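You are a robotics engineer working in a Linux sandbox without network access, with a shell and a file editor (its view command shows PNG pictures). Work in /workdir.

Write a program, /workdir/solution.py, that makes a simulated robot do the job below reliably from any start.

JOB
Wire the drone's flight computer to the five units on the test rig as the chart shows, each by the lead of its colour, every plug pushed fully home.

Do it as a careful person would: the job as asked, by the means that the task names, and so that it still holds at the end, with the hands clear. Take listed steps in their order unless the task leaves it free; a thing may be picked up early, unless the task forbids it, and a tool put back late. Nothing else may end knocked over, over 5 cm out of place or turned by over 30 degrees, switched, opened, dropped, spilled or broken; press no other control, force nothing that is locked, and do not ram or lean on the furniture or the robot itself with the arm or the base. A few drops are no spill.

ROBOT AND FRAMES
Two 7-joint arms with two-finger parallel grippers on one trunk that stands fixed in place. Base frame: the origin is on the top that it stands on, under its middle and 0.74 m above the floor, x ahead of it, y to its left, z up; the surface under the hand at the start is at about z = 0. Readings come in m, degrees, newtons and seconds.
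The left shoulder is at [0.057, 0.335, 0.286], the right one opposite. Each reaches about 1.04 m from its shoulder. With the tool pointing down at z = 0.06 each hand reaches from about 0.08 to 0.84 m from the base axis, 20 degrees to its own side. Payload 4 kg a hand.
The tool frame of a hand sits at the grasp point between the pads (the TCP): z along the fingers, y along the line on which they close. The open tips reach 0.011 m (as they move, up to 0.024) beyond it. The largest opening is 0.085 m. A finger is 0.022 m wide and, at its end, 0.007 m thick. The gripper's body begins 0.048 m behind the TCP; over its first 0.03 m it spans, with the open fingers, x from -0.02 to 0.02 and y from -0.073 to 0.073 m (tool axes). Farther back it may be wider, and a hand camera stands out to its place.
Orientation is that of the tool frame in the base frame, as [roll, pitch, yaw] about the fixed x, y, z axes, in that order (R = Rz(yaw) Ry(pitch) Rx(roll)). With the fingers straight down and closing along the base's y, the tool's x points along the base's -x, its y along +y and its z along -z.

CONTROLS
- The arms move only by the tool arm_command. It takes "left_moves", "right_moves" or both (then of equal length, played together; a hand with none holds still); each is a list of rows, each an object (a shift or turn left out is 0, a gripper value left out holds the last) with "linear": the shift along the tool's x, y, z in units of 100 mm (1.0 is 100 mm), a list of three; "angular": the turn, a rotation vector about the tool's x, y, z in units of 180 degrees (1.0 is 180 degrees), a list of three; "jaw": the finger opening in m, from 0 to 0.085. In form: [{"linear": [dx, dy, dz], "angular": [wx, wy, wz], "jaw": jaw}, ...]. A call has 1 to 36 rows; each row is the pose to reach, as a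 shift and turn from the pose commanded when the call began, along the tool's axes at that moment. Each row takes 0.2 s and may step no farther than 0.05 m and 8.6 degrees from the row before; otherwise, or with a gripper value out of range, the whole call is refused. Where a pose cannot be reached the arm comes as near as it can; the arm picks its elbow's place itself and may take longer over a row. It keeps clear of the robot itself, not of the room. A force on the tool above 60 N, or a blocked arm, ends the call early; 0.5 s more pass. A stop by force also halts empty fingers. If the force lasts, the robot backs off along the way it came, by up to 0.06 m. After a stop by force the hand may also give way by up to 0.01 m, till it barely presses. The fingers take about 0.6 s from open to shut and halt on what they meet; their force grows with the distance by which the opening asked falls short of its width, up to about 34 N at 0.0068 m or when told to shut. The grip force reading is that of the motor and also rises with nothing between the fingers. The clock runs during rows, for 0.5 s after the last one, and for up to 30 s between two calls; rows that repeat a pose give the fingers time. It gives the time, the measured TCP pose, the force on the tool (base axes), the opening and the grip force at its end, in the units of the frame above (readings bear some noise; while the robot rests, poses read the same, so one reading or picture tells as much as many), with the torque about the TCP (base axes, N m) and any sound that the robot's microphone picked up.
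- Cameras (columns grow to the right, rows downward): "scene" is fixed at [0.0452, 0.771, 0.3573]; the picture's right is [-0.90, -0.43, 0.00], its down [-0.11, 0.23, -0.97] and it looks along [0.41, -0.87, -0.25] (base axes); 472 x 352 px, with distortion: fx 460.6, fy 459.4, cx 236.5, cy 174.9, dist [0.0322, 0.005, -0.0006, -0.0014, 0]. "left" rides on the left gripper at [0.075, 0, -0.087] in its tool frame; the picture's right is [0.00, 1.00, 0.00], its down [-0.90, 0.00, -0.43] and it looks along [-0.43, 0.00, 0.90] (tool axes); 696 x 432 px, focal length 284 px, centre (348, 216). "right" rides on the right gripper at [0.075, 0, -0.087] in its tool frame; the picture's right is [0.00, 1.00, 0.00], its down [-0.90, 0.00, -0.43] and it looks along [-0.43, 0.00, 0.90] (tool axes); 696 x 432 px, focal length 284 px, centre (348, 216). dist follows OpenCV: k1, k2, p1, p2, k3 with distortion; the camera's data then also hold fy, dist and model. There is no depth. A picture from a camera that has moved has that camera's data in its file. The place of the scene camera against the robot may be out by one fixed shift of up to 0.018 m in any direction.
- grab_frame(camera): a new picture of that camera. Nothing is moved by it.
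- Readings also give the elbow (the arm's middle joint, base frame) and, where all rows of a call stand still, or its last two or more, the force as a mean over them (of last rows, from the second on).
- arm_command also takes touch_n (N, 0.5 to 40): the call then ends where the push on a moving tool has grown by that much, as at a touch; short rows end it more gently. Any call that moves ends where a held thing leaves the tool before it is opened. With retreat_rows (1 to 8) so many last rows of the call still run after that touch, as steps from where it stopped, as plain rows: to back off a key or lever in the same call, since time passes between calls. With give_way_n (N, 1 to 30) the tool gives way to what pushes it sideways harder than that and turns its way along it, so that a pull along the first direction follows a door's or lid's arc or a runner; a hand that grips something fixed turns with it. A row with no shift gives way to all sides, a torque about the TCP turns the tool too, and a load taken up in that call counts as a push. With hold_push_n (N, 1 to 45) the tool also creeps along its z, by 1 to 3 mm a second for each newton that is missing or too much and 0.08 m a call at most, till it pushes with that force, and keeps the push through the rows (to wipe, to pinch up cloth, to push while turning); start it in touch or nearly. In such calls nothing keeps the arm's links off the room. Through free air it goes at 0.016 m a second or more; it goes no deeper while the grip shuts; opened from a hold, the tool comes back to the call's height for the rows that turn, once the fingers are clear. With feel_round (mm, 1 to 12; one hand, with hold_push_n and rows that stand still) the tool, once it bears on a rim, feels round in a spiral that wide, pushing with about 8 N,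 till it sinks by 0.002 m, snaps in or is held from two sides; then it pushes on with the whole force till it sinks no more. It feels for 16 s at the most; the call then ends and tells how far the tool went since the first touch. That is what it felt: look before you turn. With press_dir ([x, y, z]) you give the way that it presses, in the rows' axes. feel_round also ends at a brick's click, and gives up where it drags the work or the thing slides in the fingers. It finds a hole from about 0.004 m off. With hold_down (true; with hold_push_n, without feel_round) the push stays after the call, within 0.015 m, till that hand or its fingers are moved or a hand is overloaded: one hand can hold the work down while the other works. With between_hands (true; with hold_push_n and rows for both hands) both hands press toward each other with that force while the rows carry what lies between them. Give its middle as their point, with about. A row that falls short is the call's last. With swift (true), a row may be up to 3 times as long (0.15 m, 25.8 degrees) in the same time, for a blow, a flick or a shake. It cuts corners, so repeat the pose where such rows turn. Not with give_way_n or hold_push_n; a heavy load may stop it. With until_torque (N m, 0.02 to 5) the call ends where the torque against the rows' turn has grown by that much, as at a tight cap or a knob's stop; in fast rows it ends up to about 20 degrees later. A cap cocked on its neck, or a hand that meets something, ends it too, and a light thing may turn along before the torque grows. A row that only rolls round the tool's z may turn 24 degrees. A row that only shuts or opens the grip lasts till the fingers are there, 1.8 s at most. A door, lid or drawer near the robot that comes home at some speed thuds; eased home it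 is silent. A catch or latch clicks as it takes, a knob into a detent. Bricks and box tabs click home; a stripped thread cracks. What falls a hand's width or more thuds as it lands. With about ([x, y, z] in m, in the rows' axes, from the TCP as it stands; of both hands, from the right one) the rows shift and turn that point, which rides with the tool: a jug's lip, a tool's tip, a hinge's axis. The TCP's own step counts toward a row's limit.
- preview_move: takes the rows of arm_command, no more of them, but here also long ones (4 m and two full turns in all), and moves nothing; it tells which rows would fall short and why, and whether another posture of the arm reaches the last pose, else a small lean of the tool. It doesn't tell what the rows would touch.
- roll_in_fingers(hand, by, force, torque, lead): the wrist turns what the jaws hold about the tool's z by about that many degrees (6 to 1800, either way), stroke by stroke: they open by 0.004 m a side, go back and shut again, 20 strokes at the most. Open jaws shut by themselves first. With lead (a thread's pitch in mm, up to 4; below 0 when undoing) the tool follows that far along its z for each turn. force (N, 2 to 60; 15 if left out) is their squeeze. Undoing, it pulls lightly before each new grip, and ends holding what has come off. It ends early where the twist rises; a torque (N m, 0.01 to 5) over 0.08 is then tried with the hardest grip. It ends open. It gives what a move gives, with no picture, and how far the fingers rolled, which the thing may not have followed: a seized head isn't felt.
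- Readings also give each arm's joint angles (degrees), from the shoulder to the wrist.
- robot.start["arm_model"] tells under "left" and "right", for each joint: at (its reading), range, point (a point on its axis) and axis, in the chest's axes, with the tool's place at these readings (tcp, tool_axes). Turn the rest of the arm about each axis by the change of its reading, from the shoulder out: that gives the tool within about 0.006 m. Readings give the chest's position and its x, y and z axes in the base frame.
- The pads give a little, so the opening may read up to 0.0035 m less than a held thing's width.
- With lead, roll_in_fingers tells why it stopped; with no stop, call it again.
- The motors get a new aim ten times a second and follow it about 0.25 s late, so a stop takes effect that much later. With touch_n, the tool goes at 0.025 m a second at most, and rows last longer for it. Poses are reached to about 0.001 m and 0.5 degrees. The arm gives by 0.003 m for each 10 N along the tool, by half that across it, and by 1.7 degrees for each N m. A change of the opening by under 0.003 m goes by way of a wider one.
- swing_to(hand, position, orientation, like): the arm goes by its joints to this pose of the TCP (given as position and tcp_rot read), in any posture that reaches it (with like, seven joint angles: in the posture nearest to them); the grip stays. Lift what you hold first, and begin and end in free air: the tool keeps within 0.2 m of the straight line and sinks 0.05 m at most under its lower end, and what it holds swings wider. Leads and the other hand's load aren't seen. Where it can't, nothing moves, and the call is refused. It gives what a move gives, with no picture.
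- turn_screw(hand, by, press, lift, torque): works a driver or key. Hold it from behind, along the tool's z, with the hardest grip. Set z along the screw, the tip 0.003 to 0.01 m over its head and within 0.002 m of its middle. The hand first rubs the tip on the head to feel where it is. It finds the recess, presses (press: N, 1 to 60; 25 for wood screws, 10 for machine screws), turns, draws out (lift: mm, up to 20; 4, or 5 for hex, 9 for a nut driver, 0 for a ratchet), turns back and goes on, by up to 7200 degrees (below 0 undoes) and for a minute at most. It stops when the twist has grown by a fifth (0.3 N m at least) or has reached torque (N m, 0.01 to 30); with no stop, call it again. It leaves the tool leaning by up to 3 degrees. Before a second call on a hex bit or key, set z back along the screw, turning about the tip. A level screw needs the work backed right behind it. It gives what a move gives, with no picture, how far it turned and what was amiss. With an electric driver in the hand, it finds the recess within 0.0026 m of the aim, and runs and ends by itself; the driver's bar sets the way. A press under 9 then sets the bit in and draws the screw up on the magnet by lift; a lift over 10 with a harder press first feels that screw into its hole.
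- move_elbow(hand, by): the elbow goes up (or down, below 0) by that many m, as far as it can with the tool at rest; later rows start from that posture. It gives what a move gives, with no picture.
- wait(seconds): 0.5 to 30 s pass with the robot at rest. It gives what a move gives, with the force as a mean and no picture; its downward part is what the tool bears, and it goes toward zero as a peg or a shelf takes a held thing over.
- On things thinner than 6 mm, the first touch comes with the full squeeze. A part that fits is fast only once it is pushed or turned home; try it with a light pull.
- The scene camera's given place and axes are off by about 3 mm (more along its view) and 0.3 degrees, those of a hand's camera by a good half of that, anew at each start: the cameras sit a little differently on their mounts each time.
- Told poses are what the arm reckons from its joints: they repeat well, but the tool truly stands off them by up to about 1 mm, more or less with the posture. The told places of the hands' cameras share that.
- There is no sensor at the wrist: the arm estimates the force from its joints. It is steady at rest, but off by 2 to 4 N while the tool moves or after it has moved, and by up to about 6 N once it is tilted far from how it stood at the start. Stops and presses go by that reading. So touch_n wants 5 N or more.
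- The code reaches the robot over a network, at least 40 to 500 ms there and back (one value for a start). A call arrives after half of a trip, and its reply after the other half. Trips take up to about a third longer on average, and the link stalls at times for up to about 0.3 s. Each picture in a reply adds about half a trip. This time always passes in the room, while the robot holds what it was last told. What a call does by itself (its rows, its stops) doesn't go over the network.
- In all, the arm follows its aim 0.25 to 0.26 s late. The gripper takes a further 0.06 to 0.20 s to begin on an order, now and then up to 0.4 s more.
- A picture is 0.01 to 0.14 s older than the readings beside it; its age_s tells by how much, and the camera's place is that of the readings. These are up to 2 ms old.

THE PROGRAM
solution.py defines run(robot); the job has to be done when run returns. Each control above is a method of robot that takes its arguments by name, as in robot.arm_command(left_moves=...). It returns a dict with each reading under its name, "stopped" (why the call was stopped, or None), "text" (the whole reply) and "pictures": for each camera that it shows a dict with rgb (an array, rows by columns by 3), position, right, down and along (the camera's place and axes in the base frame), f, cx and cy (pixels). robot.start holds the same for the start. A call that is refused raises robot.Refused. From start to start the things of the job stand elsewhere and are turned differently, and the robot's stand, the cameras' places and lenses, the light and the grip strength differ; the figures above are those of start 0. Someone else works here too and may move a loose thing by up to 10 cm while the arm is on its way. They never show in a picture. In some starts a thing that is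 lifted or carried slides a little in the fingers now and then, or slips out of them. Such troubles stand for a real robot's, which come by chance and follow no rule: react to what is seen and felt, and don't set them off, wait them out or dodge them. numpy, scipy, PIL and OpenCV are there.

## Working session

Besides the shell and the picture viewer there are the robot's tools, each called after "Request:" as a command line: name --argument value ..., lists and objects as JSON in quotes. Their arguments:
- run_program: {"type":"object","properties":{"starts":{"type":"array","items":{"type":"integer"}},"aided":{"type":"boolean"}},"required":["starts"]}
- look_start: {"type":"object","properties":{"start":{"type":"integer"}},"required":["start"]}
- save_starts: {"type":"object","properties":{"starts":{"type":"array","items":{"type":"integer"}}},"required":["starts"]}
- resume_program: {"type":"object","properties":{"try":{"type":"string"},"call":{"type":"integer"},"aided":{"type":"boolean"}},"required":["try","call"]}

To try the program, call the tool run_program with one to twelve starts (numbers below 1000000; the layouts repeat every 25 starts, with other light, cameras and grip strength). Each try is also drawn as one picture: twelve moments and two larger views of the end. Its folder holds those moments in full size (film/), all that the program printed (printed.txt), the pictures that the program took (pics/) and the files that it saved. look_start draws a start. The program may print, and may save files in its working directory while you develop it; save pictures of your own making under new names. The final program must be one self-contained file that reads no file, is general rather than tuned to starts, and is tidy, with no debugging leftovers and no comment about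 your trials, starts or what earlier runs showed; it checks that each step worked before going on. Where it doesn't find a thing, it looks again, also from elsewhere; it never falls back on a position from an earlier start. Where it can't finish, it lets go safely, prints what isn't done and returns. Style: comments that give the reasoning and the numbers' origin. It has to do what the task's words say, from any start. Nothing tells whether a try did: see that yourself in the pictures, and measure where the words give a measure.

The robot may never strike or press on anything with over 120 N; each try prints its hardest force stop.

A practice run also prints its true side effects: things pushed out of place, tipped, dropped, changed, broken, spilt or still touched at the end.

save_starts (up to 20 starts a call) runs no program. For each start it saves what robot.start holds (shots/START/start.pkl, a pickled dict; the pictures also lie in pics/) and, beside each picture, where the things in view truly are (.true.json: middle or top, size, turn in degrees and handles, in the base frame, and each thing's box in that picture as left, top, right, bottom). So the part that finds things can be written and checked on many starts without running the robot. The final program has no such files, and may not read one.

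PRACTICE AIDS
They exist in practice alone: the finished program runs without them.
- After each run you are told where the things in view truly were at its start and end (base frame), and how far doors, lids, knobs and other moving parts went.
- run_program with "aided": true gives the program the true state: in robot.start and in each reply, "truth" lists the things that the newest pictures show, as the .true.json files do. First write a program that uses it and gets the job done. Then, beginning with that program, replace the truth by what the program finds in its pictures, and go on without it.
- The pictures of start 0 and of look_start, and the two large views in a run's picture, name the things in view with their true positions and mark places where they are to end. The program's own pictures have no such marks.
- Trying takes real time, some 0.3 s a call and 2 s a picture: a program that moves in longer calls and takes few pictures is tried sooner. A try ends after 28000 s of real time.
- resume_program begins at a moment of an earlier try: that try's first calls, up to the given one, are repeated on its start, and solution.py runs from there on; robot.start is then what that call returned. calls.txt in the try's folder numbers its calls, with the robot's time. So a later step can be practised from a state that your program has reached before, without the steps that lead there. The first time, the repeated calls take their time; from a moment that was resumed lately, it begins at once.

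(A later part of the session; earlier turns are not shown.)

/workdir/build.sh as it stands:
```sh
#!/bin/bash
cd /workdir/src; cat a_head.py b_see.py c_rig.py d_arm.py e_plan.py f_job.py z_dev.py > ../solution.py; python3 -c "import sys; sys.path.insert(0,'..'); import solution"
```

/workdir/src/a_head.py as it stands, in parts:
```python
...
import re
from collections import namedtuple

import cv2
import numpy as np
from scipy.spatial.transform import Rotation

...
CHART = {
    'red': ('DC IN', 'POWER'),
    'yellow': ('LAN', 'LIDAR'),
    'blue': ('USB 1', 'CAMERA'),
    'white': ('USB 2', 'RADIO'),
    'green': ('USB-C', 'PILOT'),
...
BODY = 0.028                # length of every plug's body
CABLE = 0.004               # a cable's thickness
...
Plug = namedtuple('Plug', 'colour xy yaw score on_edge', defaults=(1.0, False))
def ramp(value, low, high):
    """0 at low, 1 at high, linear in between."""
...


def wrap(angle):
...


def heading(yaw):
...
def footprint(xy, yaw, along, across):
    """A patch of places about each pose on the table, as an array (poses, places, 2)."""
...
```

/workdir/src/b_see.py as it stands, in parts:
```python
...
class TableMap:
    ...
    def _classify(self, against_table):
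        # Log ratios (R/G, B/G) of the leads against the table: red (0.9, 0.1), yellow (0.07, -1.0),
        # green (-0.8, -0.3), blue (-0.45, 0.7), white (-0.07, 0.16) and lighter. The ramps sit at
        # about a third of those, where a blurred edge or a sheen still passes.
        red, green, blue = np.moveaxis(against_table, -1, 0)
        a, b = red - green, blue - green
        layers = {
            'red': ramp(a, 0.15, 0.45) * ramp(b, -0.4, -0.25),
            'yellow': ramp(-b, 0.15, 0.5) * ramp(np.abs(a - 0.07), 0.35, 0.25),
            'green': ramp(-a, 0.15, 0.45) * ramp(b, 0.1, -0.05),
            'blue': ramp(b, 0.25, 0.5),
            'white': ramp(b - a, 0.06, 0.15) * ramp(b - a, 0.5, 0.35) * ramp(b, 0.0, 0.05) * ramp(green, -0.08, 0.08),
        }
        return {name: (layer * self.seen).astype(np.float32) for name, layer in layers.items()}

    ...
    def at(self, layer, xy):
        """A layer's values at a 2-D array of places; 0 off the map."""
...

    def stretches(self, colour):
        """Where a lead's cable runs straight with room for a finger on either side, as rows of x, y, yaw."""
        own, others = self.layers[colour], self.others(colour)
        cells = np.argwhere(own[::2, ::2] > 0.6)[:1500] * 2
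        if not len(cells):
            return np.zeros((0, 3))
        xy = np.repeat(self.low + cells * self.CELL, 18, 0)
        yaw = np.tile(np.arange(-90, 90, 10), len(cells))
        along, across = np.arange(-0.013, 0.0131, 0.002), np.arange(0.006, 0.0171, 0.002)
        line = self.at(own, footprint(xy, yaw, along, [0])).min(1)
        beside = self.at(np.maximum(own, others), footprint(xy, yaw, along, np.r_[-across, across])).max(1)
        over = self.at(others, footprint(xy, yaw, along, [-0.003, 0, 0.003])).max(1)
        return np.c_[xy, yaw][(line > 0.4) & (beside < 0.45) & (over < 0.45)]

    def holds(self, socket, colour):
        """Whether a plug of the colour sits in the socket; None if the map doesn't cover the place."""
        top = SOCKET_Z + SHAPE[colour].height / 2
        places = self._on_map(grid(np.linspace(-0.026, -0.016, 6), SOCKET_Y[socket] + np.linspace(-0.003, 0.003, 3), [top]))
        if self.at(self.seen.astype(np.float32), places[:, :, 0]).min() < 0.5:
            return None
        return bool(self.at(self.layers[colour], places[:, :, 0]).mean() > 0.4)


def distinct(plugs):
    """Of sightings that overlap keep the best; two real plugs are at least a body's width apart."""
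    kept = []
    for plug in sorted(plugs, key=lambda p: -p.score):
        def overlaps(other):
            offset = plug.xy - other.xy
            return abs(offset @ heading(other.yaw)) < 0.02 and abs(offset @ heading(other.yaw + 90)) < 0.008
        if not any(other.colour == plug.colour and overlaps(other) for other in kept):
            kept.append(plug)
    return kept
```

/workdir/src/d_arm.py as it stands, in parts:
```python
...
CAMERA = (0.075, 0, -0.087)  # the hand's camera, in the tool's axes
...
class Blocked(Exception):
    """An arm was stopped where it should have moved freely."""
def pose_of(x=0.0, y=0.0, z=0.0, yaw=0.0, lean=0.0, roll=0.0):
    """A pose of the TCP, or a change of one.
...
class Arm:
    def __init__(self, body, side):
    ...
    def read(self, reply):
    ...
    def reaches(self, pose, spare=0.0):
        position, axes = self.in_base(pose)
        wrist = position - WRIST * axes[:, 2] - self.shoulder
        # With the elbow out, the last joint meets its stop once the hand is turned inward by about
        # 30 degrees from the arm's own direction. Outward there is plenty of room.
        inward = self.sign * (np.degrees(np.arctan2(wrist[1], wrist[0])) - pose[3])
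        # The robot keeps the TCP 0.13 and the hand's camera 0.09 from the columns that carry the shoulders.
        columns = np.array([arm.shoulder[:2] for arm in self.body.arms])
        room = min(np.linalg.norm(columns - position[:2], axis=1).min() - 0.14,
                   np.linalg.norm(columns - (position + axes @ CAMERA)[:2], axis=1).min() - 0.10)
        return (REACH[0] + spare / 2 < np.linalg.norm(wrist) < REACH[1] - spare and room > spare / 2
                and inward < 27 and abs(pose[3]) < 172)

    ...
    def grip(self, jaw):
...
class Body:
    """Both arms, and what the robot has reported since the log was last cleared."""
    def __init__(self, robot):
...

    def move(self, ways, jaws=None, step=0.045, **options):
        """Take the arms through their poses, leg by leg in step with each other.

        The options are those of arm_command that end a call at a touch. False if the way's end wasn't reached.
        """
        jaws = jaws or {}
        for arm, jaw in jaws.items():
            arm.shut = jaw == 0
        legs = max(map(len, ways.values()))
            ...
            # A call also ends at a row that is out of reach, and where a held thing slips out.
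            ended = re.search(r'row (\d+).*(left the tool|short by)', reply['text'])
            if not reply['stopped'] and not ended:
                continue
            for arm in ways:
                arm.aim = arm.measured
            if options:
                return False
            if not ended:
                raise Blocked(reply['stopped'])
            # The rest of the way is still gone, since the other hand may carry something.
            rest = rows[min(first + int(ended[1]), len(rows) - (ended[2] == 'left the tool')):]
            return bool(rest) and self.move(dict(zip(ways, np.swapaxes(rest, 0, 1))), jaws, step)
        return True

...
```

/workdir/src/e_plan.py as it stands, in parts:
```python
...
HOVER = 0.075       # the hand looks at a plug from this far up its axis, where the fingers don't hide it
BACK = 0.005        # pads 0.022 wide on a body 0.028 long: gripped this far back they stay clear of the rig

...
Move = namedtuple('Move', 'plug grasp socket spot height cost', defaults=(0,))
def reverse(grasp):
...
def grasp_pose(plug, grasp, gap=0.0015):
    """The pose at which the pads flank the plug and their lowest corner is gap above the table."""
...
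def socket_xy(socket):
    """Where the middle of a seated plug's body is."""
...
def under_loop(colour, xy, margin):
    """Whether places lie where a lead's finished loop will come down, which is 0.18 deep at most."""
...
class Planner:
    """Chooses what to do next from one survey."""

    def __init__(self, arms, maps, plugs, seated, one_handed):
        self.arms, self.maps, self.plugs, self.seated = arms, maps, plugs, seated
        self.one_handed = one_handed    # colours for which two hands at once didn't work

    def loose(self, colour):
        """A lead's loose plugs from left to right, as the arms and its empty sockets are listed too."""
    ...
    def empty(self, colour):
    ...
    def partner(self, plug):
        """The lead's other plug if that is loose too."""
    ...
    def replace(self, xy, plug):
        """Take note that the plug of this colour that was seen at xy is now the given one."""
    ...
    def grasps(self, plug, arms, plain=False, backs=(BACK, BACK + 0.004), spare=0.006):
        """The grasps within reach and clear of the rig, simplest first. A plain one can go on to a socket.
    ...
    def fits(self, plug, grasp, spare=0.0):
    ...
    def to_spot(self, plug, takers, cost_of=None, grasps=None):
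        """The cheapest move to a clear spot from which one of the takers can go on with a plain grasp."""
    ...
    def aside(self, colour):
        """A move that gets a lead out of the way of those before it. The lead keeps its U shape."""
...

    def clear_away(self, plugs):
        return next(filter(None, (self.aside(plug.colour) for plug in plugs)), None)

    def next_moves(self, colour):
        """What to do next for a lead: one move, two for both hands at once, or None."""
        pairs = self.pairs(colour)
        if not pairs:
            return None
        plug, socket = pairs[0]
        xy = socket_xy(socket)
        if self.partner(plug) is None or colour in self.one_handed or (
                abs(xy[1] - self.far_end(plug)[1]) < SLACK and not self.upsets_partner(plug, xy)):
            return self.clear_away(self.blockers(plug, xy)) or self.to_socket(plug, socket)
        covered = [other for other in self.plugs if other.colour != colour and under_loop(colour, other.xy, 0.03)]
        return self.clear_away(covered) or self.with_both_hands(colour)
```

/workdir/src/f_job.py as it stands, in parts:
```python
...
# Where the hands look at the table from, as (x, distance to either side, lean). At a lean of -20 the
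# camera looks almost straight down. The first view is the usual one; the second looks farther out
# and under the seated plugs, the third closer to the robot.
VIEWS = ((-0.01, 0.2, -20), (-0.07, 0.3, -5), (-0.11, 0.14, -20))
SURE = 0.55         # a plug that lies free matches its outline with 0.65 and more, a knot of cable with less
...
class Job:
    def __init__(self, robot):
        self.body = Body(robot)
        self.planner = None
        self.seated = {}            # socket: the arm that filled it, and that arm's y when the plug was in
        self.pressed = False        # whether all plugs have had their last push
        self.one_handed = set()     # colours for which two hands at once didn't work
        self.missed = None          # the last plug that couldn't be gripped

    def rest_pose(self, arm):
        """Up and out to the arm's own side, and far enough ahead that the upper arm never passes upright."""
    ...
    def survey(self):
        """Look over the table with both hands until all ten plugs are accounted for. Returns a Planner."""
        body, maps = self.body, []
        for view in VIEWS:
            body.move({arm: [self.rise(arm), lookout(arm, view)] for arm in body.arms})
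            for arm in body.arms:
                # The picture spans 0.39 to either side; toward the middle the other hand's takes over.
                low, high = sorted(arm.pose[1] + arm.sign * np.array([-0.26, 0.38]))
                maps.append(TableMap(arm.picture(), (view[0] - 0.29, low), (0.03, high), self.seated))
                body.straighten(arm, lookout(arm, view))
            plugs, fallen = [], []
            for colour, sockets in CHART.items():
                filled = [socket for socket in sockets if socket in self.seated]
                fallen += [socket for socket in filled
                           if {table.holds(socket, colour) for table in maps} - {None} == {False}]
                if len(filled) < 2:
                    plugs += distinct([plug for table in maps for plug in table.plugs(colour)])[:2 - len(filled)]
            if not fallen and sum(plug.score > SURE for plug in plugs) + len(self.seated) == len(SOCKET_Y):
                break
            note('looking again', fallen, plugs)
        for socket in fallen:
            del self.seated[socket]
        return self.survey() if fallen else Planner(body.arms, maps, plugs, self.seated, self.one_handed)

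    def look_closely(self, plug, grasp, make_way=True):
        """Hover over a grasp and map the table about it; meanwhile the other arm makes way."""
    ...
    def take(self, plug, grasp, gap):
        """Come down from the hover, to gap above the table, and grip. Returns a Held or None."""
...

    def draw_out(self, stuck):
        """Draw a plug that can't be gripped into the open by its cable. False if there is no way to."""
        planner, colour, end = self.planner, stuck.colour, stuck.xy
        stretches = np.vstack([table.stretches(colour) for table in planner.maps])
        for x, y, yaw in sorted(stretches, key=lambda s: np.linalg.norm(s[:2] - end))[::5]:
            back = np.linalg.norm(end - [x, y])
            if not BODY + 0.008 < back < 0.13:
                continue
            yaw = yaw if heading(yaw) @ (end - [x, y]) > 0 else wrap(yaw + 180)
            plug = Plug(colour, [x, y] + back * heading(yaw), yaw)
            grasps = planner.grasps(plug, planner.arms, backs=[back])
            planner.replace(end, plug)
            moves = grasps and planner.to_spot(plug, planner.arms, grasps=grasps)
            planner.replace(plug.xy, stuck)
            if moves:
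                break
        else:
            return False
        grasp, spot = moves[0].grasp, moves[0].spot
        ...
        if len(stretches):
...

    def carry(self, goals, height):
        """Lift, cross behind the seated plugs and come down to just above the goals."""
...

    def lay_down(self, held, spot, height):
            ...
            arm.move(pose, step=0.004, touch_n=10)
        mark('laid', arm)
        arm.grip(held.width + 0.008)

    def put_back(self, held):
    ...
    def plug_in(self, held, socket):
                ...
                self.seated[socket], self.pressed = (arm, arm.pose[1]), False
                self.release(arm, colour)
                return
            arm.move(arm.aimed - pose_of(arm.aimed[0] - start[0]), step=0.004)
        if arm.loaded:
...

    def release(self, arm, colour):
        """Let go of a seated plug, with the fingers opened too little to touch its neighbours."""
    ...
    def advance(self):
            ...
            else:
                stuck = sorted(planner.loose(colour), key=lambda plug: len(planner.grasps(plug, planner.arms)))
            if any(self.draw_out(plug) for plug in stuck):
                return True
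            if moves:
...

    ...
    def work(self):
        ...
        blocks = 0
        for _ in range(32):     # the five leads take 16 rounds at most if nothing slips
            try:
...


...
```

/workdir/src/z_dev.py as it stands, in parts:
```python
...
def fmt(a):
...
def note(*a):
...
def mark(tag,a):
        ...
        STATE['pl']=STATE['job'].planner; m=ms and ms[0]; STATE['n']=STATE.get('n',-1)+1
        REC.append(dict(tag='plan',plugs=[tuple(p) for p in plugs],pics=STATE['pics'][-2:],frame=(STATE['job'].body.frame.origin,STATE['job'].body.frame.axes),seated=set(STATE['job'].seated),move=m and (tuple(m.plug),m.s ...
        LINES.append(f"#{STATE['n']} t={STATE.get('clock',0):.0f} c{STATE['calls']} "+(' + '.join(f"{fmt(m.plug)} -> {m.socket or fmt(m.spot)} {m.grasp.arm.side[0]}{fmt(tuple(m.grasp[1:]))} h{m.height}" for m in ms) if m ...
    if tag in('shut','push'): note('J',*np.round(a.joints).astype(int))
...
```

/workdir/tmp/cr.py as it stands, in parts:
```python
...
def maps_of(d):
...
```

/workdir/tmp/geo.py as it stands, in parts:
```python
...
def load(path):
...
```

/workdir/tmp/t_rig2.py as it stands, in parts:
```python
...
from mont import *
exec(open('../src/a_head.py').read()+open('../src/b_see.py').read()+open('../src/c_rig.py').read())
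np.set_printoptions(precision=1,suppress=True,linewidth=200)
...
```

View /workdir/runs/018_start133/film.png

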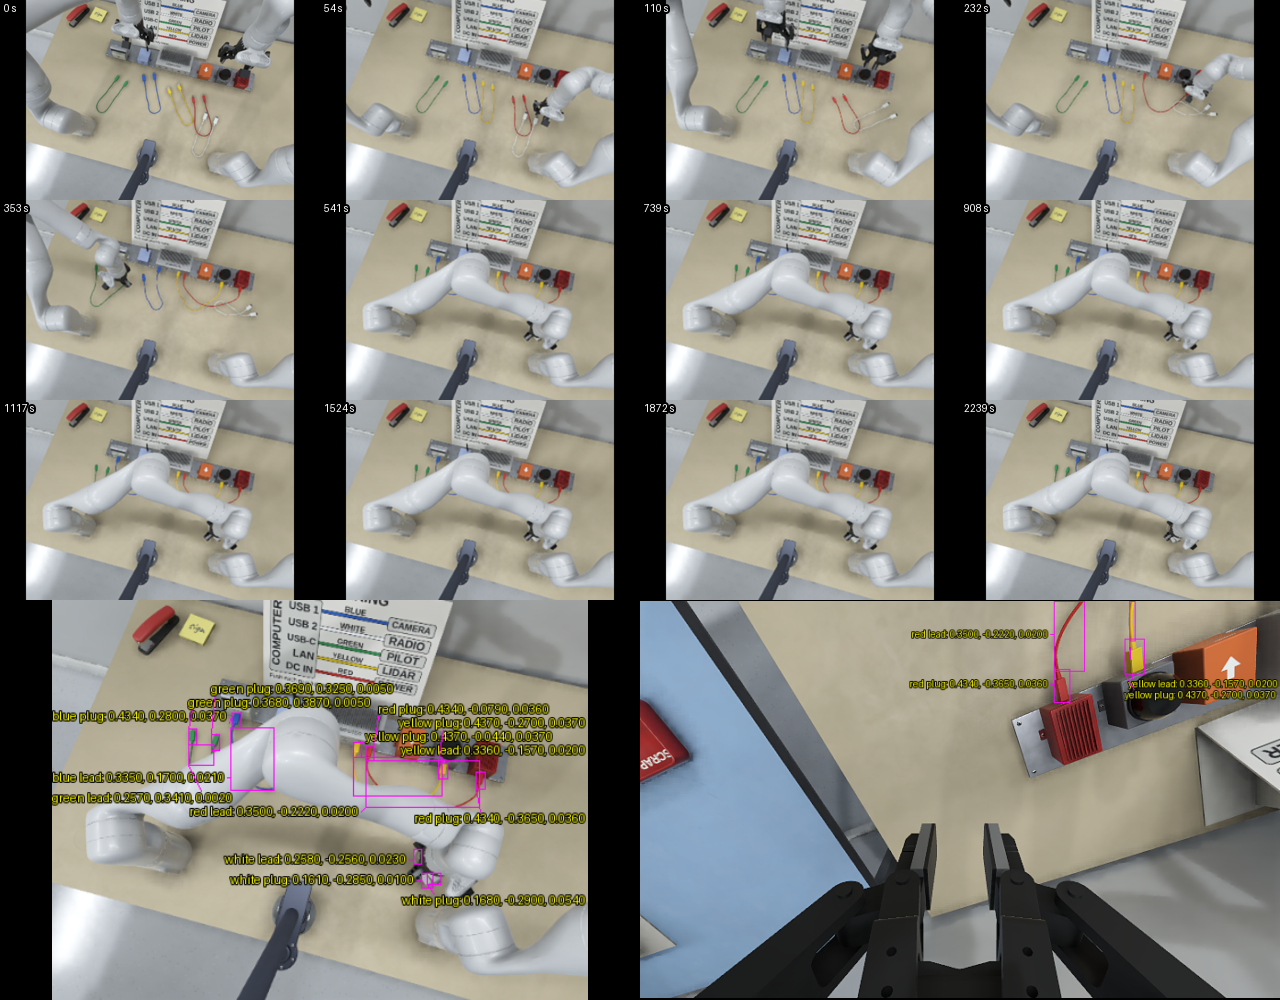

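```bash
cd /workdir/runs; for f in 01[2578]_*/log.txt; do echo -n "${f%/log.txt}: "; grep -oE "draw out|covered|crowded|landed|lost|one hand|looking again|swung|thud|short by|left the tool|push -?1[02]|close \[\]" $f | sort | uniq -c | awk '{$1=$1};1' | tr '\n' ','; echo; done
```

```text
012_start0: 2 short by,2 swung,
012_start13: 1 covered,4 short by,3 swung,
012_start16: 3 crowded,1 short by,3 swung,
012_start2: 1 crowded,2 short by,2 swung,
012_start20: 1 crowded,1 short by,3 swung,
012_start9: 1 crowded,2 short by,3 swung,
015_start101: 2 swung,
015_start103: 
015_start104: 1 push 12,2 swung,
015_start105: 1 swung,
015_start107: 1 crowded,
015_start108: 7 close [],3 crowded,1 left the tool,13 looking again,4 push -10,4 push 12,18 short by,
017_start110: 1 swung,
017_start111: 1 draw out,1 swung,
017_start112: 1 left the tool,1 swung,
017_start114: 1 swung,
017_start115: 
017_start117: 1 swung,
018_start118: 1 close [],2 crowded,4 looking again,
018_start119: 
018_start121: 14 crowded,13 draw out,14 landed,1 swung,
018_start122: 
018_start123: 26 draw out,1 swung,1 thud,
018_start124: 1 crowded,1 one hand,2 swung,
```

```bash
cd /workdir; cp -r src src_v3; python3 - <<'P'
import re
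def sub(f,a,b):
    s=open('src/'+f).read(); assert s.count(a)==1,(f,a,s.count(a)); open('src/'+f,'w').write(s.replace(a,b))
sub('a_head.py','''from collections import namedtuple

import cv2
import numpy as np
''','''from collections import Counter, namedtuple
from itertools import combinations

import cv2
import numpy as np
from scipy.spatial import cKDTree
''')
sub('b_see.py',"ramp(a, 0.15, 0.45) * ramp(b, -0.4, -0.25),","ramp(a, 0.15, 0.45) * ramp(a + 0.7 * b, -0.1, 0.05),")
s=open('src/b_see.py').read()
i=s.index('    def stretches('); j=s.index('    def holds(')
s=s[:i]+'''    def stretches(self, colour):
        """Where a lead's cable runs straight with room for a finger on either side, as rows of x, y, yaw."""
        own, others = self.layers[colour], self.others(colour)
        cells = np.argwhere(cv2.blur(own, (3, 3))[::2, ::2] > 0.7)[:1500] * 2
        if not len(cells):
            return np.zeros((0, 3))
        yaws = np.arange(-90, 90, 10)
        xy, yaw = np.repeat(self.low + cells * self.CELL, len(yaws), 0), np.tile(yaws, len(cells))
        along, across = np.arange(-0.013, 0.0131, 0.002), np.arange(0.006, 0.0151, 0.002)
        line = self.at(own, footprint(xy, yaw, along, [0])).min(1)
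        beside = self.at(np.maximum(own, others), footprint(xy, yaw, along, np.r_[-across, across])).max(1)
        over = self.at(others, footprint(xy, yaw, along, [-0.003, 0, 0.003])).max(1)
        return np.c_[xy, yaw][(line > 0.4) & (beside < 0.45) & (over < 0.45)]

    def crossings(self):
        """Where one lead lies on another, as (x, upper, lower): the upper's colour fills a gap in the lower's."""
        found = []
        for lower, layer in self.layers.items():
            count, labels, stats, _ = cv2.connectedComponentsWithStats((layer > 0.6).astype(np.uint8))
            pieces = [np.argwhere(labels == k) for k in range(1, count) if stats[k, cv2.CC_STAT_AREA] >= 20]
            for one, two in combinations(pieces, 2):
                distance, nearest = cKDTree(one).query(two)
                if distance.min() > 25:     # what a cable hides of one that it crosses at 10 degrees
                    continue
                closest = distance < distance.min() + 1
                start, end = one[nearest[closest], None], two[closest, None]
                gap = self.low + self.CELL * (start + np.array([[0.35], [0.5], [0.65]]) * (end - start))
                found += [(gap[..., 0].mean(), upper, lower) for upper, cover in self.layers.items()
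                          if self.at(cover, gap).mean() > 0.42 and upper != lower]
        return found

'''+s[j:]
open('src/b_see.py','w').write(s)

sub('d_arm.py','''        # The robot keeps the TCP 0.13 and the hand's camera 0.09 from the columns that carry the shoulders.
        columns = np.array([arm.shoulder[:2] for arm in self.body.arms])
        room = min(np.linalg.norm(columns - position[:2], axis=1).min() - 0.14,
                   np.linalg.norm(columns - (position + axes @ CAMERA)[:2], axis=1).min() - 0.10)
''','''        # The robot keeps the TCP 0.13 and the hand's camera 0.09 from the column that carries its shoulder.
        # Twice that from the other column leaves the wrist room to rise past the other arm.
        room = min(np.linalg.norm((position - self.shoulder)[:2]) - 0.14,
                   np.linalg.norm((position + axes @ CAMERA - self.shoulder)[:2]) - 0.10,
                   np.linalg.norm((position - self.body.other(self).shoulder)[:2]) - 0.28)
''')
sub('d_arm.py','def move(self, ways, jaws=None, step=0.045, **options):','def move(self, ways, jaws=None, step=0.045, resumptions=6, **options):')
sub('d_arm.py','''            if not ended:
                raise Blocked(reply['stopped'])
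''','''            if not ended or not resumptions:
                raise Blocked(reply['stopped'] or 'an arm cannot follow its way')
''')
sub('d_arm.py','jaws, step)\n','jaws, step, resumptions - 1)\n')

sub('e_plan.py','''BACK = 0.005 ''','''PULL = 0.05         # this far a plug that can't be gripped is drawn along: its own length
PATIENCE = 6        # how often a lead is laid down between two successes before that is given up
BACK = 0.005 ''')
sub('e_plan.py','''    def __init__(self, arms, maps, plugs, seated, one_handed):
        self.arms, self.maps, self.plugs, self.seated = arms, maps, plugs, seated
        self.one_handed = one_handed    # colours for which two hands at once didn't work
''','''    def __init__(self, arms, maps, plugs, seated, one_handed, laid):
        self.arms, self.maps, self.plugs, self.seated = arms, maps, plugs, seated
        self.one_handed, self.laid = one_handed, laid
        # (upper, lower) wherever two loose leads cross, from the rig toward the robot
        self.crossings = [(upper, lower) for _, upper, lower in sorted(sum((table.crossings() for table in maps), []))[::-1]
                          if len(self.loose(upper)) == len(self.loose(lower)) == 2]
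''')
sub('e_plan.py','''    def clear_away(self, plugs):
        return next(filter(None, (self.aside(plug.colour) for plug in plugs)), None)

    def next_moves(self, colour):
        """What to do next for a lead: one move, two for both hands at once, or None."""
''','''    def clear_away(self, plugs):
        return next(filter(None, (self.aside(plug.colour) for plug in plugs if self.laid[plug.colour] < PATIENCE)), None)

    def between(self, plug, side, low, high=np.inf):
        """The shortest move that lays a plug between two distances toward one side (1 is left, -1 right)."""
        def cost_of(xy):
            out = side * xy[:, 1]
            return np.where((out > low) & (out < high), out - low + 0.5 * np.abs(xy[:, 0] - plug.xy[0]), np.inf)
        moves = self.to_spot(plug, self.arms, cost_of) if self.laid[plug.colour] < PATIENCE else None
        return moves and [moves[0]._replace(height=0.11)]       # any higher would lift the neighbour's bend too

    def uncover(self, colour):
        """A move that takes another loose lead off this one, which would hook round it if carried across."""
        for other in CHART:
            tops = [upper for upper, lower in self.crossings if {upper, lower} == {colour, other}]
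            if other not in tops or other == colour:
                continue
            upper, lower = (other, colour) if tops[-1] == other else (colour, other)
            side = np.sign(sum(plug.xy[1] for plug in self.loose(upper)) - sum(plug.xy[1] for plug in self.loose(lower)))
            inner, outer = sorted(self.loose(upper), key=lambda plug: side * plug.xy[1])
            nearest = max(self.loose(lower), key=lambda plug: side * plug.xy[1])
            # The upper lead's inner plug goes over the lower one's. Where the two are hooked already, the lower
            # one lies on top at the front: its plug first goes between the upper one's, which undoes that crossing.
            plug, passed = (inner, nearest) if tops[0] == upper else (nearest, inner)
            # The cable swings about its bend, so it follows by less where the passed plug lies farther back.
            edge = max(side * inner.xy[1], side * nearest.xy[1]) + 0.042 + 0.5 * max(plug.xy[0] - passed.xy[0], 0)
            if side * outer.xy[1] > edge + 0.048:
                return self.between(plug, side, edge, side * outer.xy[1] - 0.04)
            neighbours = [p for p in self.plugs if p.colour not in (upper, lower) and -0.1 < side * p.xy[1] - edge < 0.14
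                          and not any(p.colour == under for _, under in self.crossings)]
            return self.clear_away(neighbours) or self.between(outer, side, edge + 0.065)
        return None

    def pull(self, stuck, maps, arms):
        """A move that draws a plug along by its cable. The cable is planned for like a plug ahead of the grip."""
        stretches = np.vstack([table.stretches(stuck.colour) for table in maps])
        tail = stuck.xy - 0.045 * heading(stuck.yaw)
        tried = [stuck.xy]
        for *xy, yaw in sorted(stretches, key=lambda stretch: np.linalg.norm(stretch[:2] - tail)):
            if np.linalg.norm(stuck.xy - xy) < BODY + 0.008 or np.linalg.norm(np.array(tried) - xy, axis=1).min() < 0.008:
                continue
            tried.append(xy)
            yaw = yaw if heading(yaw) @ (stuck.xy - xy) > 0 else wrap(yaw + 180)
            plug = Plug(stuck.colour, xy + PULL * heading(yaw), yaw)
            spot = plug._replace(xy=np.array(xy))
            for grasp in self.grasps(plug, arms, backs=[PULL]):
                if self.fits(spot, grasp):
                    return Move(plug, grasp, None, spot, 0)
        return None

    def next_moves(self, colour):
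        """What to do next for a lead: one move, two for both hands at once, or None."""
        moves = self.toward_sockets(colour)
        return moves and (self.uncover(moves[0].plug.colour) or moves)

    def toward_sockets(self, colour):
''')
sub('e_plan.py','''        if self.partner(plug) is None or colour in self.one_handed or (
''','''        if self.partner(plug) is None or colour in self.one_handed or self.laid[colour] >= PATIENCE or (
''')

sub('f_job.py','''camera looks almost straight down. The first view is the usual one; the second looks farther out
# and under the seated plugs, the third closer to the robot.
VIEWS = ((-0.01, 0.2, -20), (-0.07, 0.3, -5), (-0.11, 0.14, -20))''','''camera looks almost straight down. The first view is the usual one; the second, closer to the robot,
# takes in the cables' bends; the third looks farther out and under the seated plugs.
VIEWS = ((-0.01, 0.2, -20), (-0.11, 0.14, -20), (-0.07, 0.3, -5))''')
sub('f_job.py','''        self.missed = None          # the last plug that couldn't be gripped
''','''        self.missed = None          # the last plug that couldn't be gripped
        self.laid = Counter()       # how often each lead has been laid down since a plug last went in
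''')
sub('f_job.py','''        body, maps = self.body, []
        for view in VIEWS:
''','''        body, maps = self.body, []
        tangled = self.planner is None or self.planner.crossings
        for view in VIEWS:
''')
sub('f_job.py','''            plugs, fallen = [], []
''','''            if tangled and view is VIEWS[0]:
                continue
            plugs, fallen = [], []
''')
sub('f_job.py','self.seated, self.one_handed)','self.seated, self.one_handed, self.laid)')
s=open('src/f_job.py').read()
i=s.index('    def draw_out('); j=s.index('    def carry(')
s=s[:i]+'''    def draw_out(self, stuck):
        """Draw a plug that can't be gripped into the open by its cable. False if there is no way to."""
        planner = self.planner
        rough = planner.pull(stuck, planner.maps, planner.arms)
        move = rough and planner.pull(stuck, [self.look_closely(rough.plug, rough.grasp)], [rough.grasp.arm])
        note('draw out', stuck, rough and rough.plug, move and move.plug)
        if not move or reverse(move.grasp) != reverse(rough.grasp):
            return False
        arm = move.grasp.arm
        if self.take(move.plug, move.grasp, 0.0005):
            # The plug slides on the table: hanging from the cable it would swing and tumble.
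            arm.move(arm.aimed + pose_of(z=0.006), grasp_pose(move.spot, move.grasp, 0.006), step=0.01, touch_n=10)
            arm.grip(CABLE + 0.008)
        return True

'''+s[j:]
open('src/f_job.py','w').write(s)
sub('f_job.py','''        mark('laid', arm)
''','''        mark('laid', arm)
        self.laid[spot.colour] += 1
''')
sub('f_job.py','''                self.release(arm, colour)
                return
''','''                self.laid.clear()
                self.release(arm, colour)
                return
''')
sub('f_job.py','''            else:
                stuck = sorted(planner.loose(colour), key=lambda plug: len(planner.grasps(plug, planner.arms)))
''','''            else:       # one that isn't seen at all was most likely dropped before its socket
                stuck = (sorted(planner.loose(colour), key=lambda plug: len(planner.grasps(plug, planner.arms)))
                         or [Plug(colour, socket_xy(socket), 0) for socket in planner.empty(colour)])
''')
sub('f_job.py','range(32):     # the five leads take 16 rounds at most if nothing slips','range(45):     # the five leads take 12 to 22 rounds if nothing slips')
sub('z_dev.py',"""'   | '+' '.join(map(fmt,plugs)))""","""' '+','.join(a[0]+'/'+b[0] for a,b in STATE['pl'].crossings)+'   | '+' '.join(map(fmt,plugs)))""")
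sub('z_dev.py',"pics=STATE['pics'][-2:],","pics=STATE['pics'][-len(STATE['pl'].maps):],")
P
./build.sh; cd tmp; cat > t_cr.py <<'P'
import glob,time
from cr import *
st=pickle.load(open('../shots/0/start.pkl','rb'))
class RR: start=st
R=pickle.load(open('firsts.pkl','rb'))
for s in sorted(R):
    d=R[s]; maps=maps_of(d); b=Body(RR); b.frame.origin,b.frame.axes=d['frame']
    plugs=sum((distinct([p for t in maps for p in t.plugs(c)])[:2] for c in CHART),[])
    t0=time.time(); pl=Planner(b.arms,maps,plugs,{},set(),Counter()); t1=time.time()-t0
    ms=pl.next_moves('red')
    print(s,f'{t1:.2f}',min(round(p.score,2) for p in plugs),[a[0]+'/'+b[0] for a,b in pl.crossings],[(fmt(m.plug),m.socket or fmt(m.spot)) for m in ms])
P
python3 t_cr.py
```

```text
0 0.02 0.89 ['b/g'] [('y(-45,-7,8|91)', 'y(-65,34,20|100)')]
1 0.02 0.85 [] [('y(-35,-0,-31|96)', 'y(-80,41,0|100)')]
2 0.02 0.85 ['r/y'] [('r(-194,-71,3|94)', 'DC IN')]
3 0.02 0.81 ['y/r', 'y/r', 'y/r'] [('y(-109,20,33|81)', 'y(-110,181,20|100)')]
4 0.02 0.88 ['r/w'] [('r(-107,-116,6|94)', 'DC IN')]
5 0.02 0.82 [] [('r(-148,-65,-33|94)', 'DC IN')]
6 0.02 0.78 ['y/b'] [('r(-41,-161,-2|93)', 'DC IN')]
7 0.03 0.85 ['r/y'] [('w(-86,-292,9|86)', 'w(-80,-463,-20|100)')]
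8 0.03 0.71 [] [('y(-109,-10,33|92)', 'y(-95,181,20|100)')]
9 0.03 0.85 [] [('y(-119,-14,20|91)', 'y(-65,34,20|100)')]
10 0.02 0.77 [] [('y(-102,5,-17|89)', 'y(-95,34,20|100)')]
11 0.02 0.87 ['b/y', 'b/y'] [('r(-61,-126,-28|96)', 'DC IN')]
12 0.02 0.79 [] [('r(-37,-100,-16|92)', 'DC IN')]
13 0.02 0.8 ['b/y'] [('r(-111,-138,24|95)', 'DC IN')]
14 0.02 0.75 [] [('r(-25,-135,-3|95)', 'DC IN')]
15 0.01 0.83 [] [('r(-118,-92,3|95)', 'DC IN')]
16 0.03 0.86 ['y/r', 'y/r'] [('y(-92,-35,10|91)', 'y(-80,34,0|100)')]
17 0.01 0.84 [] [('r(-44,-88,14|94)', 'DC IN')]
18 0.02 0.84 ['r/y', 'r/y'] [('w(-97,-264,14|85)', 'w(-80,-463,-20|100)')]
19 0.02 0.85 [] [('y(-98,-33,-4|92)', 'y(-80,34,0|100)')]
20 0.02 0.84 [] [('y(-54,-21,-11|93)', 'y(-80,41,0|100)')]
21 0.03 0.84 ['r/w', 'w/r'] [('w(-83,-279,-24|84)', 'w(-80,-344,0|100)')]
22 0.02 0.86 [] [('r(-162,-51,-2|94)', 'DC IN')]
23 0.03 0.82 ['y/r', 'y/r', 'r/y', 'r/y'] [('r(-82,-120,-20|98)', 'r(-80,-190,-20|100)')]
24 0.03 0.86 ['y/r', 'y/r', 'r/y', 'r/y'] [('w(-72,-283,4|86)', 'w(-80,-463,-20|100)')]
```

```bash
cd /workdir; python3 - <<'P'
def sub(f,a,b):
    s=open('src/'+f).read(); assert s.count(a)==1,(f,a,s.count(a)); open('src/'+f,'w').write(s.replace(a,b))
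sub('e_plan.py','''        moves = self.toward_sockets(colour)
        return moves and (self.uncover(moves[0].plug.colour) or moves)
''','''        moves = self.toward_sockets(colour)
        if not moves:
            return None
        # What will have to leave this lead's place is uncovered while both plugs are still free to move.
        leaving = [plug.colour for plug in self.plugs if (colour, plug.colour) in self.crossings and under_loop(colour, plug.xy, 0.03)]
        return next(filter(None, map(self.uncover, [moves[0].plug.colour, *leaving])), moves)
''')
P
./build.sh; cd tmp; python3 t_cr.py | grep /
```

```text
0 0.03 0.89 ['b/g'] [('y(-45,-7,8|91)', 'y(-65,34,20|100)')]
2 0.04 0.85 ['r/y'] [('r(-194,-71,3|94)', 'DC IN')]
3 0.03 0.81 ['y/r', 'y/r', 'y/r'] [('y(-109,20,33|81)', 'y(-110,181,20|100)')]
4 0.03 0.88 ['r/w'] [('r(-107,-116,6|94)', 'r(-230,-36,0|100)')]
6 0.02 0.78 ['y/b'] [('r(-41,-161,-2|93)', 'DC IN')]
7 0.03 0.85 ['r/y'] [('w(-86,-292,9|86)', 'w(-80,-463,-20|100)')]
11 0.03 0.87 ['b/y', 'b/y'] [('r(-61,-126,-28|96)', 'DC IN')]
13 0.03 0.8 ['b/y'] [('r(-111,-138,24|95)', 'DC IN')]
16 0.03 0.86 ['y/r', 'y/r'] [('y(-92,-35,10|91)', 'y(-80,34,0|100)')]
18 0.04 0.84 ['r/y', 'r/y'] [('w(-97,-264,14|85)', 'w(-80,-463,-20|100)')]
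21 0.04 0.84 ['r/w', 'w/r'] [('w(-83,-279,-24|84)', 'w(-80,-344,0|100)')]
23 0.03 0.82 ['y/r', 'y/r', 'r/y', 'r/y'] [('r(-82,-120,-20|98)', 'r(-80,-190,-20|100)')]
24 0.03 0.86 ['y/r', 'y/r', 'r/y', 'r/y'] [('w(-72,-283,4|86)', 'w(-80,-463,-20|100)')]
```

Request:
run_program --starts '[146,148,158,129]'

```text
start 146: the program ran to its end; ended at 564 s after 369 calls; force stops 0; side effects: none; picture: runs/019_start146/film.png
truly, at the start (base frame, m): blue lead middle [0.227, 0.201, 0.003]; blue plug middle [0.338, 0.239, 0.005], turned -85.0 degrees; blue plug middle [0.344, 0.183, 0.005], turned -85.0 degrees; white lead middle [0.284, -0.161, 0.004]; white plug middle [0.403, -0.191, 0.005], turned -117.0 degrees; white plug middle [0.367, -0.239, 0.005], turned -114.0 degrees; green lead middle [0.236, 0.305, 0.002]; green plug middle [0.344, 0.349, 0.005], turned -82.0 degrees; green plug middle [0.352, 0.293, 0.005], turned -82.0 degrees; yellow lead middle [0.23, 0.116, 0.003]; yellow plug middle [0.349, 0.104, 0.007], turned -109.0 degrees; yellow plug middle [0.331, 0.051, 0.007], turned -109.0 degrees; red lead middle [0.266, -0.132, 0.003]; red plug middle [0.374, -0.083, 0.006], turned -80.0 degrees; red plug middle [0.384, -0.138, 0.006], turned -80.0 degrees; sticky notes middle [0.68, 0.53, 0.005], turned -98.0 degrees
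truly, at the end (base frame, m): blue lead middle [0.335, 0.219, 0.019]; blue plug middle [0.434, 0.33, 0.037], turned -90.0 degrees; blue plug middle [0.434, 0.108, 0.036], turned -90.0 degrees; white lead middle [0.324, 0.137, 0.019]; white plug middle [0.434, 0.2, 0.036], turned -90.0 degrees; white plug middle [0.434, 0.074, 0.036], turned -90.0 degrees; green lead middle [0.328, -0.043, 0.019]; green plug middle [0.434, 0.04, 0.036], turned -90.0 degrees; green plug middle [0.434, -0.125, 0.036], turned -90.0 degrees; yellow lead middle [0.336, -0.108, 0.019]; yellow plug middle [0.437, 0.006, 0.036], turned -89.0 degrees; yellow plug middle [0.437, -0.22, 0.036], turned -90.0 degrees; red lead middle [0.353, -0.172, 0.02]; red plug middle [0.434, -0.028, 0.037], turned -89.0 degrees; red plug middle [0.434, -0.315, 0.037], turned -90.0 degrees; stapler arm middle [0.641, 0.63, 0.041], turned to -0.0 degrees (shut 0.0, open 9.0)
truly, parts that move: stapler arm turns from 0 (shut) to 9 (open) degrees: -0 at the start, -0 to -0 on the way, -0 at the end
cycles 18 t 563.7

start 148: the program ran to its end; ended at 645 s after 382 calls; force stops 0; side effects: none; picture: runs/019_start148/film.png
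truly, at the start (base frame, m): blue lead middle [0.212, 0.102, 0.003]; blue plug middle [0.327, 0.104, 0.005], turned -100.0 degrees; blue plug middle [0.322, 0.062, 0.005], turned -99.0 degrees; white lead middle [0.293, -0.248, 0.003]; white plug middle [0.406, -0.282, 0.005], turned -121.0 degrees; white plug middle [0.377, -0.33, 0.005], turned -121.0 degrees; green lead middle [0.187, 0.203, 0.002]; green plug middle [0.271, 0.284, 0.005], turned -59.0 degrees; green plug middle [0.299, 0.236, 0.005], turned -59.0 degrees; yellow lead middle [0.291, -0.013, 0.004]; yellow plug middle [0.402, 0.027, 0.007], turned -84.0 degrees; yellow plug middle [0.411, -0.025, 0.007], turned -85.0 degrees; red lead middle [0.27, -0.06, 0.004]; red plug middle [0.386, -0.076, 0.006], turned -113.0 degrees; red plug middle [0.367, -0.129, 0.006], turned -113.0 degrees; wiring chart middle [0.653, -0.003, 0.133], turned -91.0 degrees
truly, at the end (base frame, m): blue lead middle [0.335, 0.169, 0.02]; blue plug middle [0.434, 0.28, 0.037], turned -90.0 degrees; blue plug middle [0.434, 0.058, 0.036], turned -90.0 degrees; white lead middle [0.323, 0.086, 0.019]; white plug middle [0.434, 0.15, 0.037], turned -90.0 degrees; white plug middle [0.434, 0.024, 0.036], turned -90.0 degrees; green lead middle [0.328, -0.094, 0.019]; green plug middle [0.434, -0.01, 0.036], turned -89.0 degrees; green plug middle [0.434, -0.175, 0.036], turned -89.0 degrees; yellow lead middle [0.336, -0.157, 0.018]; yellow plug middle [0.437, -0.044, 0.037], turned -90.0 degrees; yellow plug middle [0.437, -0.27, 0.036], turned -90.0 degrees; red lead middle [0.352, -0.221, 0.02]; red plug middle [0.434, -0.078, 0.037], turned -90.0 degrees; red plug middle [0.434, -0.365, 0.036], turned -90.0 degrees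; stapler arm middle [0.641, 0.58, 0.041], turned to -0.0 degrees (shut 0.0, open 9.0)
truly, parts that move: stapler arm turns from 0 (shut) to 9 (open) degrees: -0 at the start, -0 to -0 on the way, -0 at the end
cycles 19 t 644.9

start 158: the program ran to its end; ended at 616 s after 370 calls; force stops 0; side effects: none; picture: runs/019_start158/film.png
truly, at the start (base frame, m): blue lead middle [0.286, 0.053, 0.003]; blue plug middle [0.378, 0.126, 0.005], turned -65.0 degrees; blue plug middle [0.402, 0.075, 0.005], turned -65.0 degrees; white lead middle [0.143, -0.239, 0.003]; white plug middle [0.26, -0.228, 0.005], turned -99.0 degrees; white plug middle [0.251, -0.284, 0.005], turned -99.0 degrees; green lead middle [0.224, 0.274, 0.002]; green plug middle [0.34, 0.265, 0.005], turned -109.0 degrees; green plug middle [0.322, 0.212, 0.005], turned -109.0 degrees; yellow lead middle [0.265, -0.112, 0.003]; yellow plug middle [0.343, -0.022, 0.007], turned -54.0 degrees; yellow plug middle [0.376, -0.067, 0.007], turned -54.0 degrees; red lead middle [0.235, -0.221, 0.004]; red plug middle [0.329, -0.153, 0.006], turned -67.0 degrees; red plug middle [0.351, -0.205, 0.006], turned -67.0 degrees; wiring chart middle [0.657, 0.04, 0.133], turned -88.0 degrees
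truly, at the end (base frame, m): blue lead middle [0.334, 0.17, 0.019]; blue plug middle [0.434, 0.28, 0.036], turned -90.0 degrees; blue plug middle [0.434, 0.059, 0.036], turned -92.0 degrees; white lead middle [0.324, 0.088, 0.019]; white plug middle [0.434, 0.15, 0.036], turned -90.0 degrees; white plug middle [0.434, 0.024, 0.036], turned -90.0 degrees; green lead middle [0.328, -0.093, 0.02]; green plug middle [0.434, -0.011, 0.036], turned -89.0 degrees; green plug middle [0.434, -0.175, 0.037], turned -90.0 degrees; yellow lead middle [0.336, -0.158, 0.019]; yellow plug middle [0.437, -0.044, 0.037], turned -90.0 degrees; yellow plug middle [0.437, -0.27, 0.036], turned -90.0 degrees; red lead middle [0.352, -0.221, 0.019]; red plug middle [0.434, -0.078, 0.036], turned -90.0 degrees; red plug middle [0.434, -0.365, 0.037], turned -90.0 degrees; stapler arm middle [0.641, 0.58, 0.041], turned to -0.0 degrees (shut 0.0, open 9.0)
truly, parts that move: stapler arm turns from 0 (shut) to 9 (open) degrees: -0 at the start, -0 to -0 on the way, -0 at the end
cycles 18 t 616.0

start 129: the program ran to its end; ended at 559 s after 346 calls; force stops 0; side effects: none; picture: runs/019_start129/film.png
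truly, at the start (base frame, m): blue lead middle [0.292, 0.114, 0.003]; blue plug middle [0.404, 0.15, 0.005], turned -86.0 degrees; blue plug middle [0.408, 0.094, 0.005], turned -86.0 degrees; white lead middle [0.297, -0.236, 0.003]; white plug middle [0.412, -0.211, 0.005], turned -91.0 degrees; white plug middle [0.41, -0.267, 0.005], turned -91.0 degrees; green lead middle [0.217, 0.268, 0.002]; green plug middle [0.333, 0.286, 0.005], turned -95.0 degrees; green plug middle [0.327, 0.23, 0.005], turned -95.0 degrees; yellow lead middle [0.248, -0.032, 0.003]; yellow plug middle [0.367, -0.02, 0.007], turned -98.0 degrees; yellow plug middle [0.359, -0.075, 0.007], turned -98.0 degrees; red lead middle [0.23, -0.211, 0.004]; red plug middle [0.342, -0.176, 0.006], turned -87.0 degrees; red plug middle [0.346, -0.232, 0.006], turned -87.0 degrees; wiring chart middle [0.655, -0.081, 0.133], turned -91.0 degrees
truly, at the end (base frame, m): blue lead middle [0.334, 0.12, 0.019]; blue plug middle [0.434, 0.23, 0.036], turned -90.0 degrees; blue plug middle [0.434, 0.009, 0.036], turned -92.0 degrees; white lead middle [0.324, 0.038, 0.019]; white plug middle [0.434, 0.1, 0.036], turned -90.0 degrees; white plug middle [0.434, -0.026, 0.036], turned -90.0 degrees; green lead middle [0.328, -0.144, 0.019]; green plug middle [0.434, -0.061, 0.036], turned -88.0 degrees; green plug middle [0.434, -0.225, 0.036], turned -90.0 degrees; yellow lead middle [0.336, -0.208, 0.019]; yellow plug middle [0.437, -0.094, 0.037], turned -90.0 degrees; yellow plug middle [0.437, -0.32, 0.036], turned -90.0 degrees; red lead middle [0.36, -0.273, 0.025]; red plug middle [0.434, -0.415, 0.037], turned -90.0 degrees; red plug middle [0.434, -0.128, 0.037], turned -90.0 degrees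; stapler arm middle [0.641, 0.53, 0.041], turned to -0.0 degrees (shut 0.0, open 9.0)
truly, parts that move: stapler arm turns from 0 (shut) to 9 (open) degrees: -0 at the start, -0 to -0 on the way, -0 at the end
cycles 16 t 559.4
```

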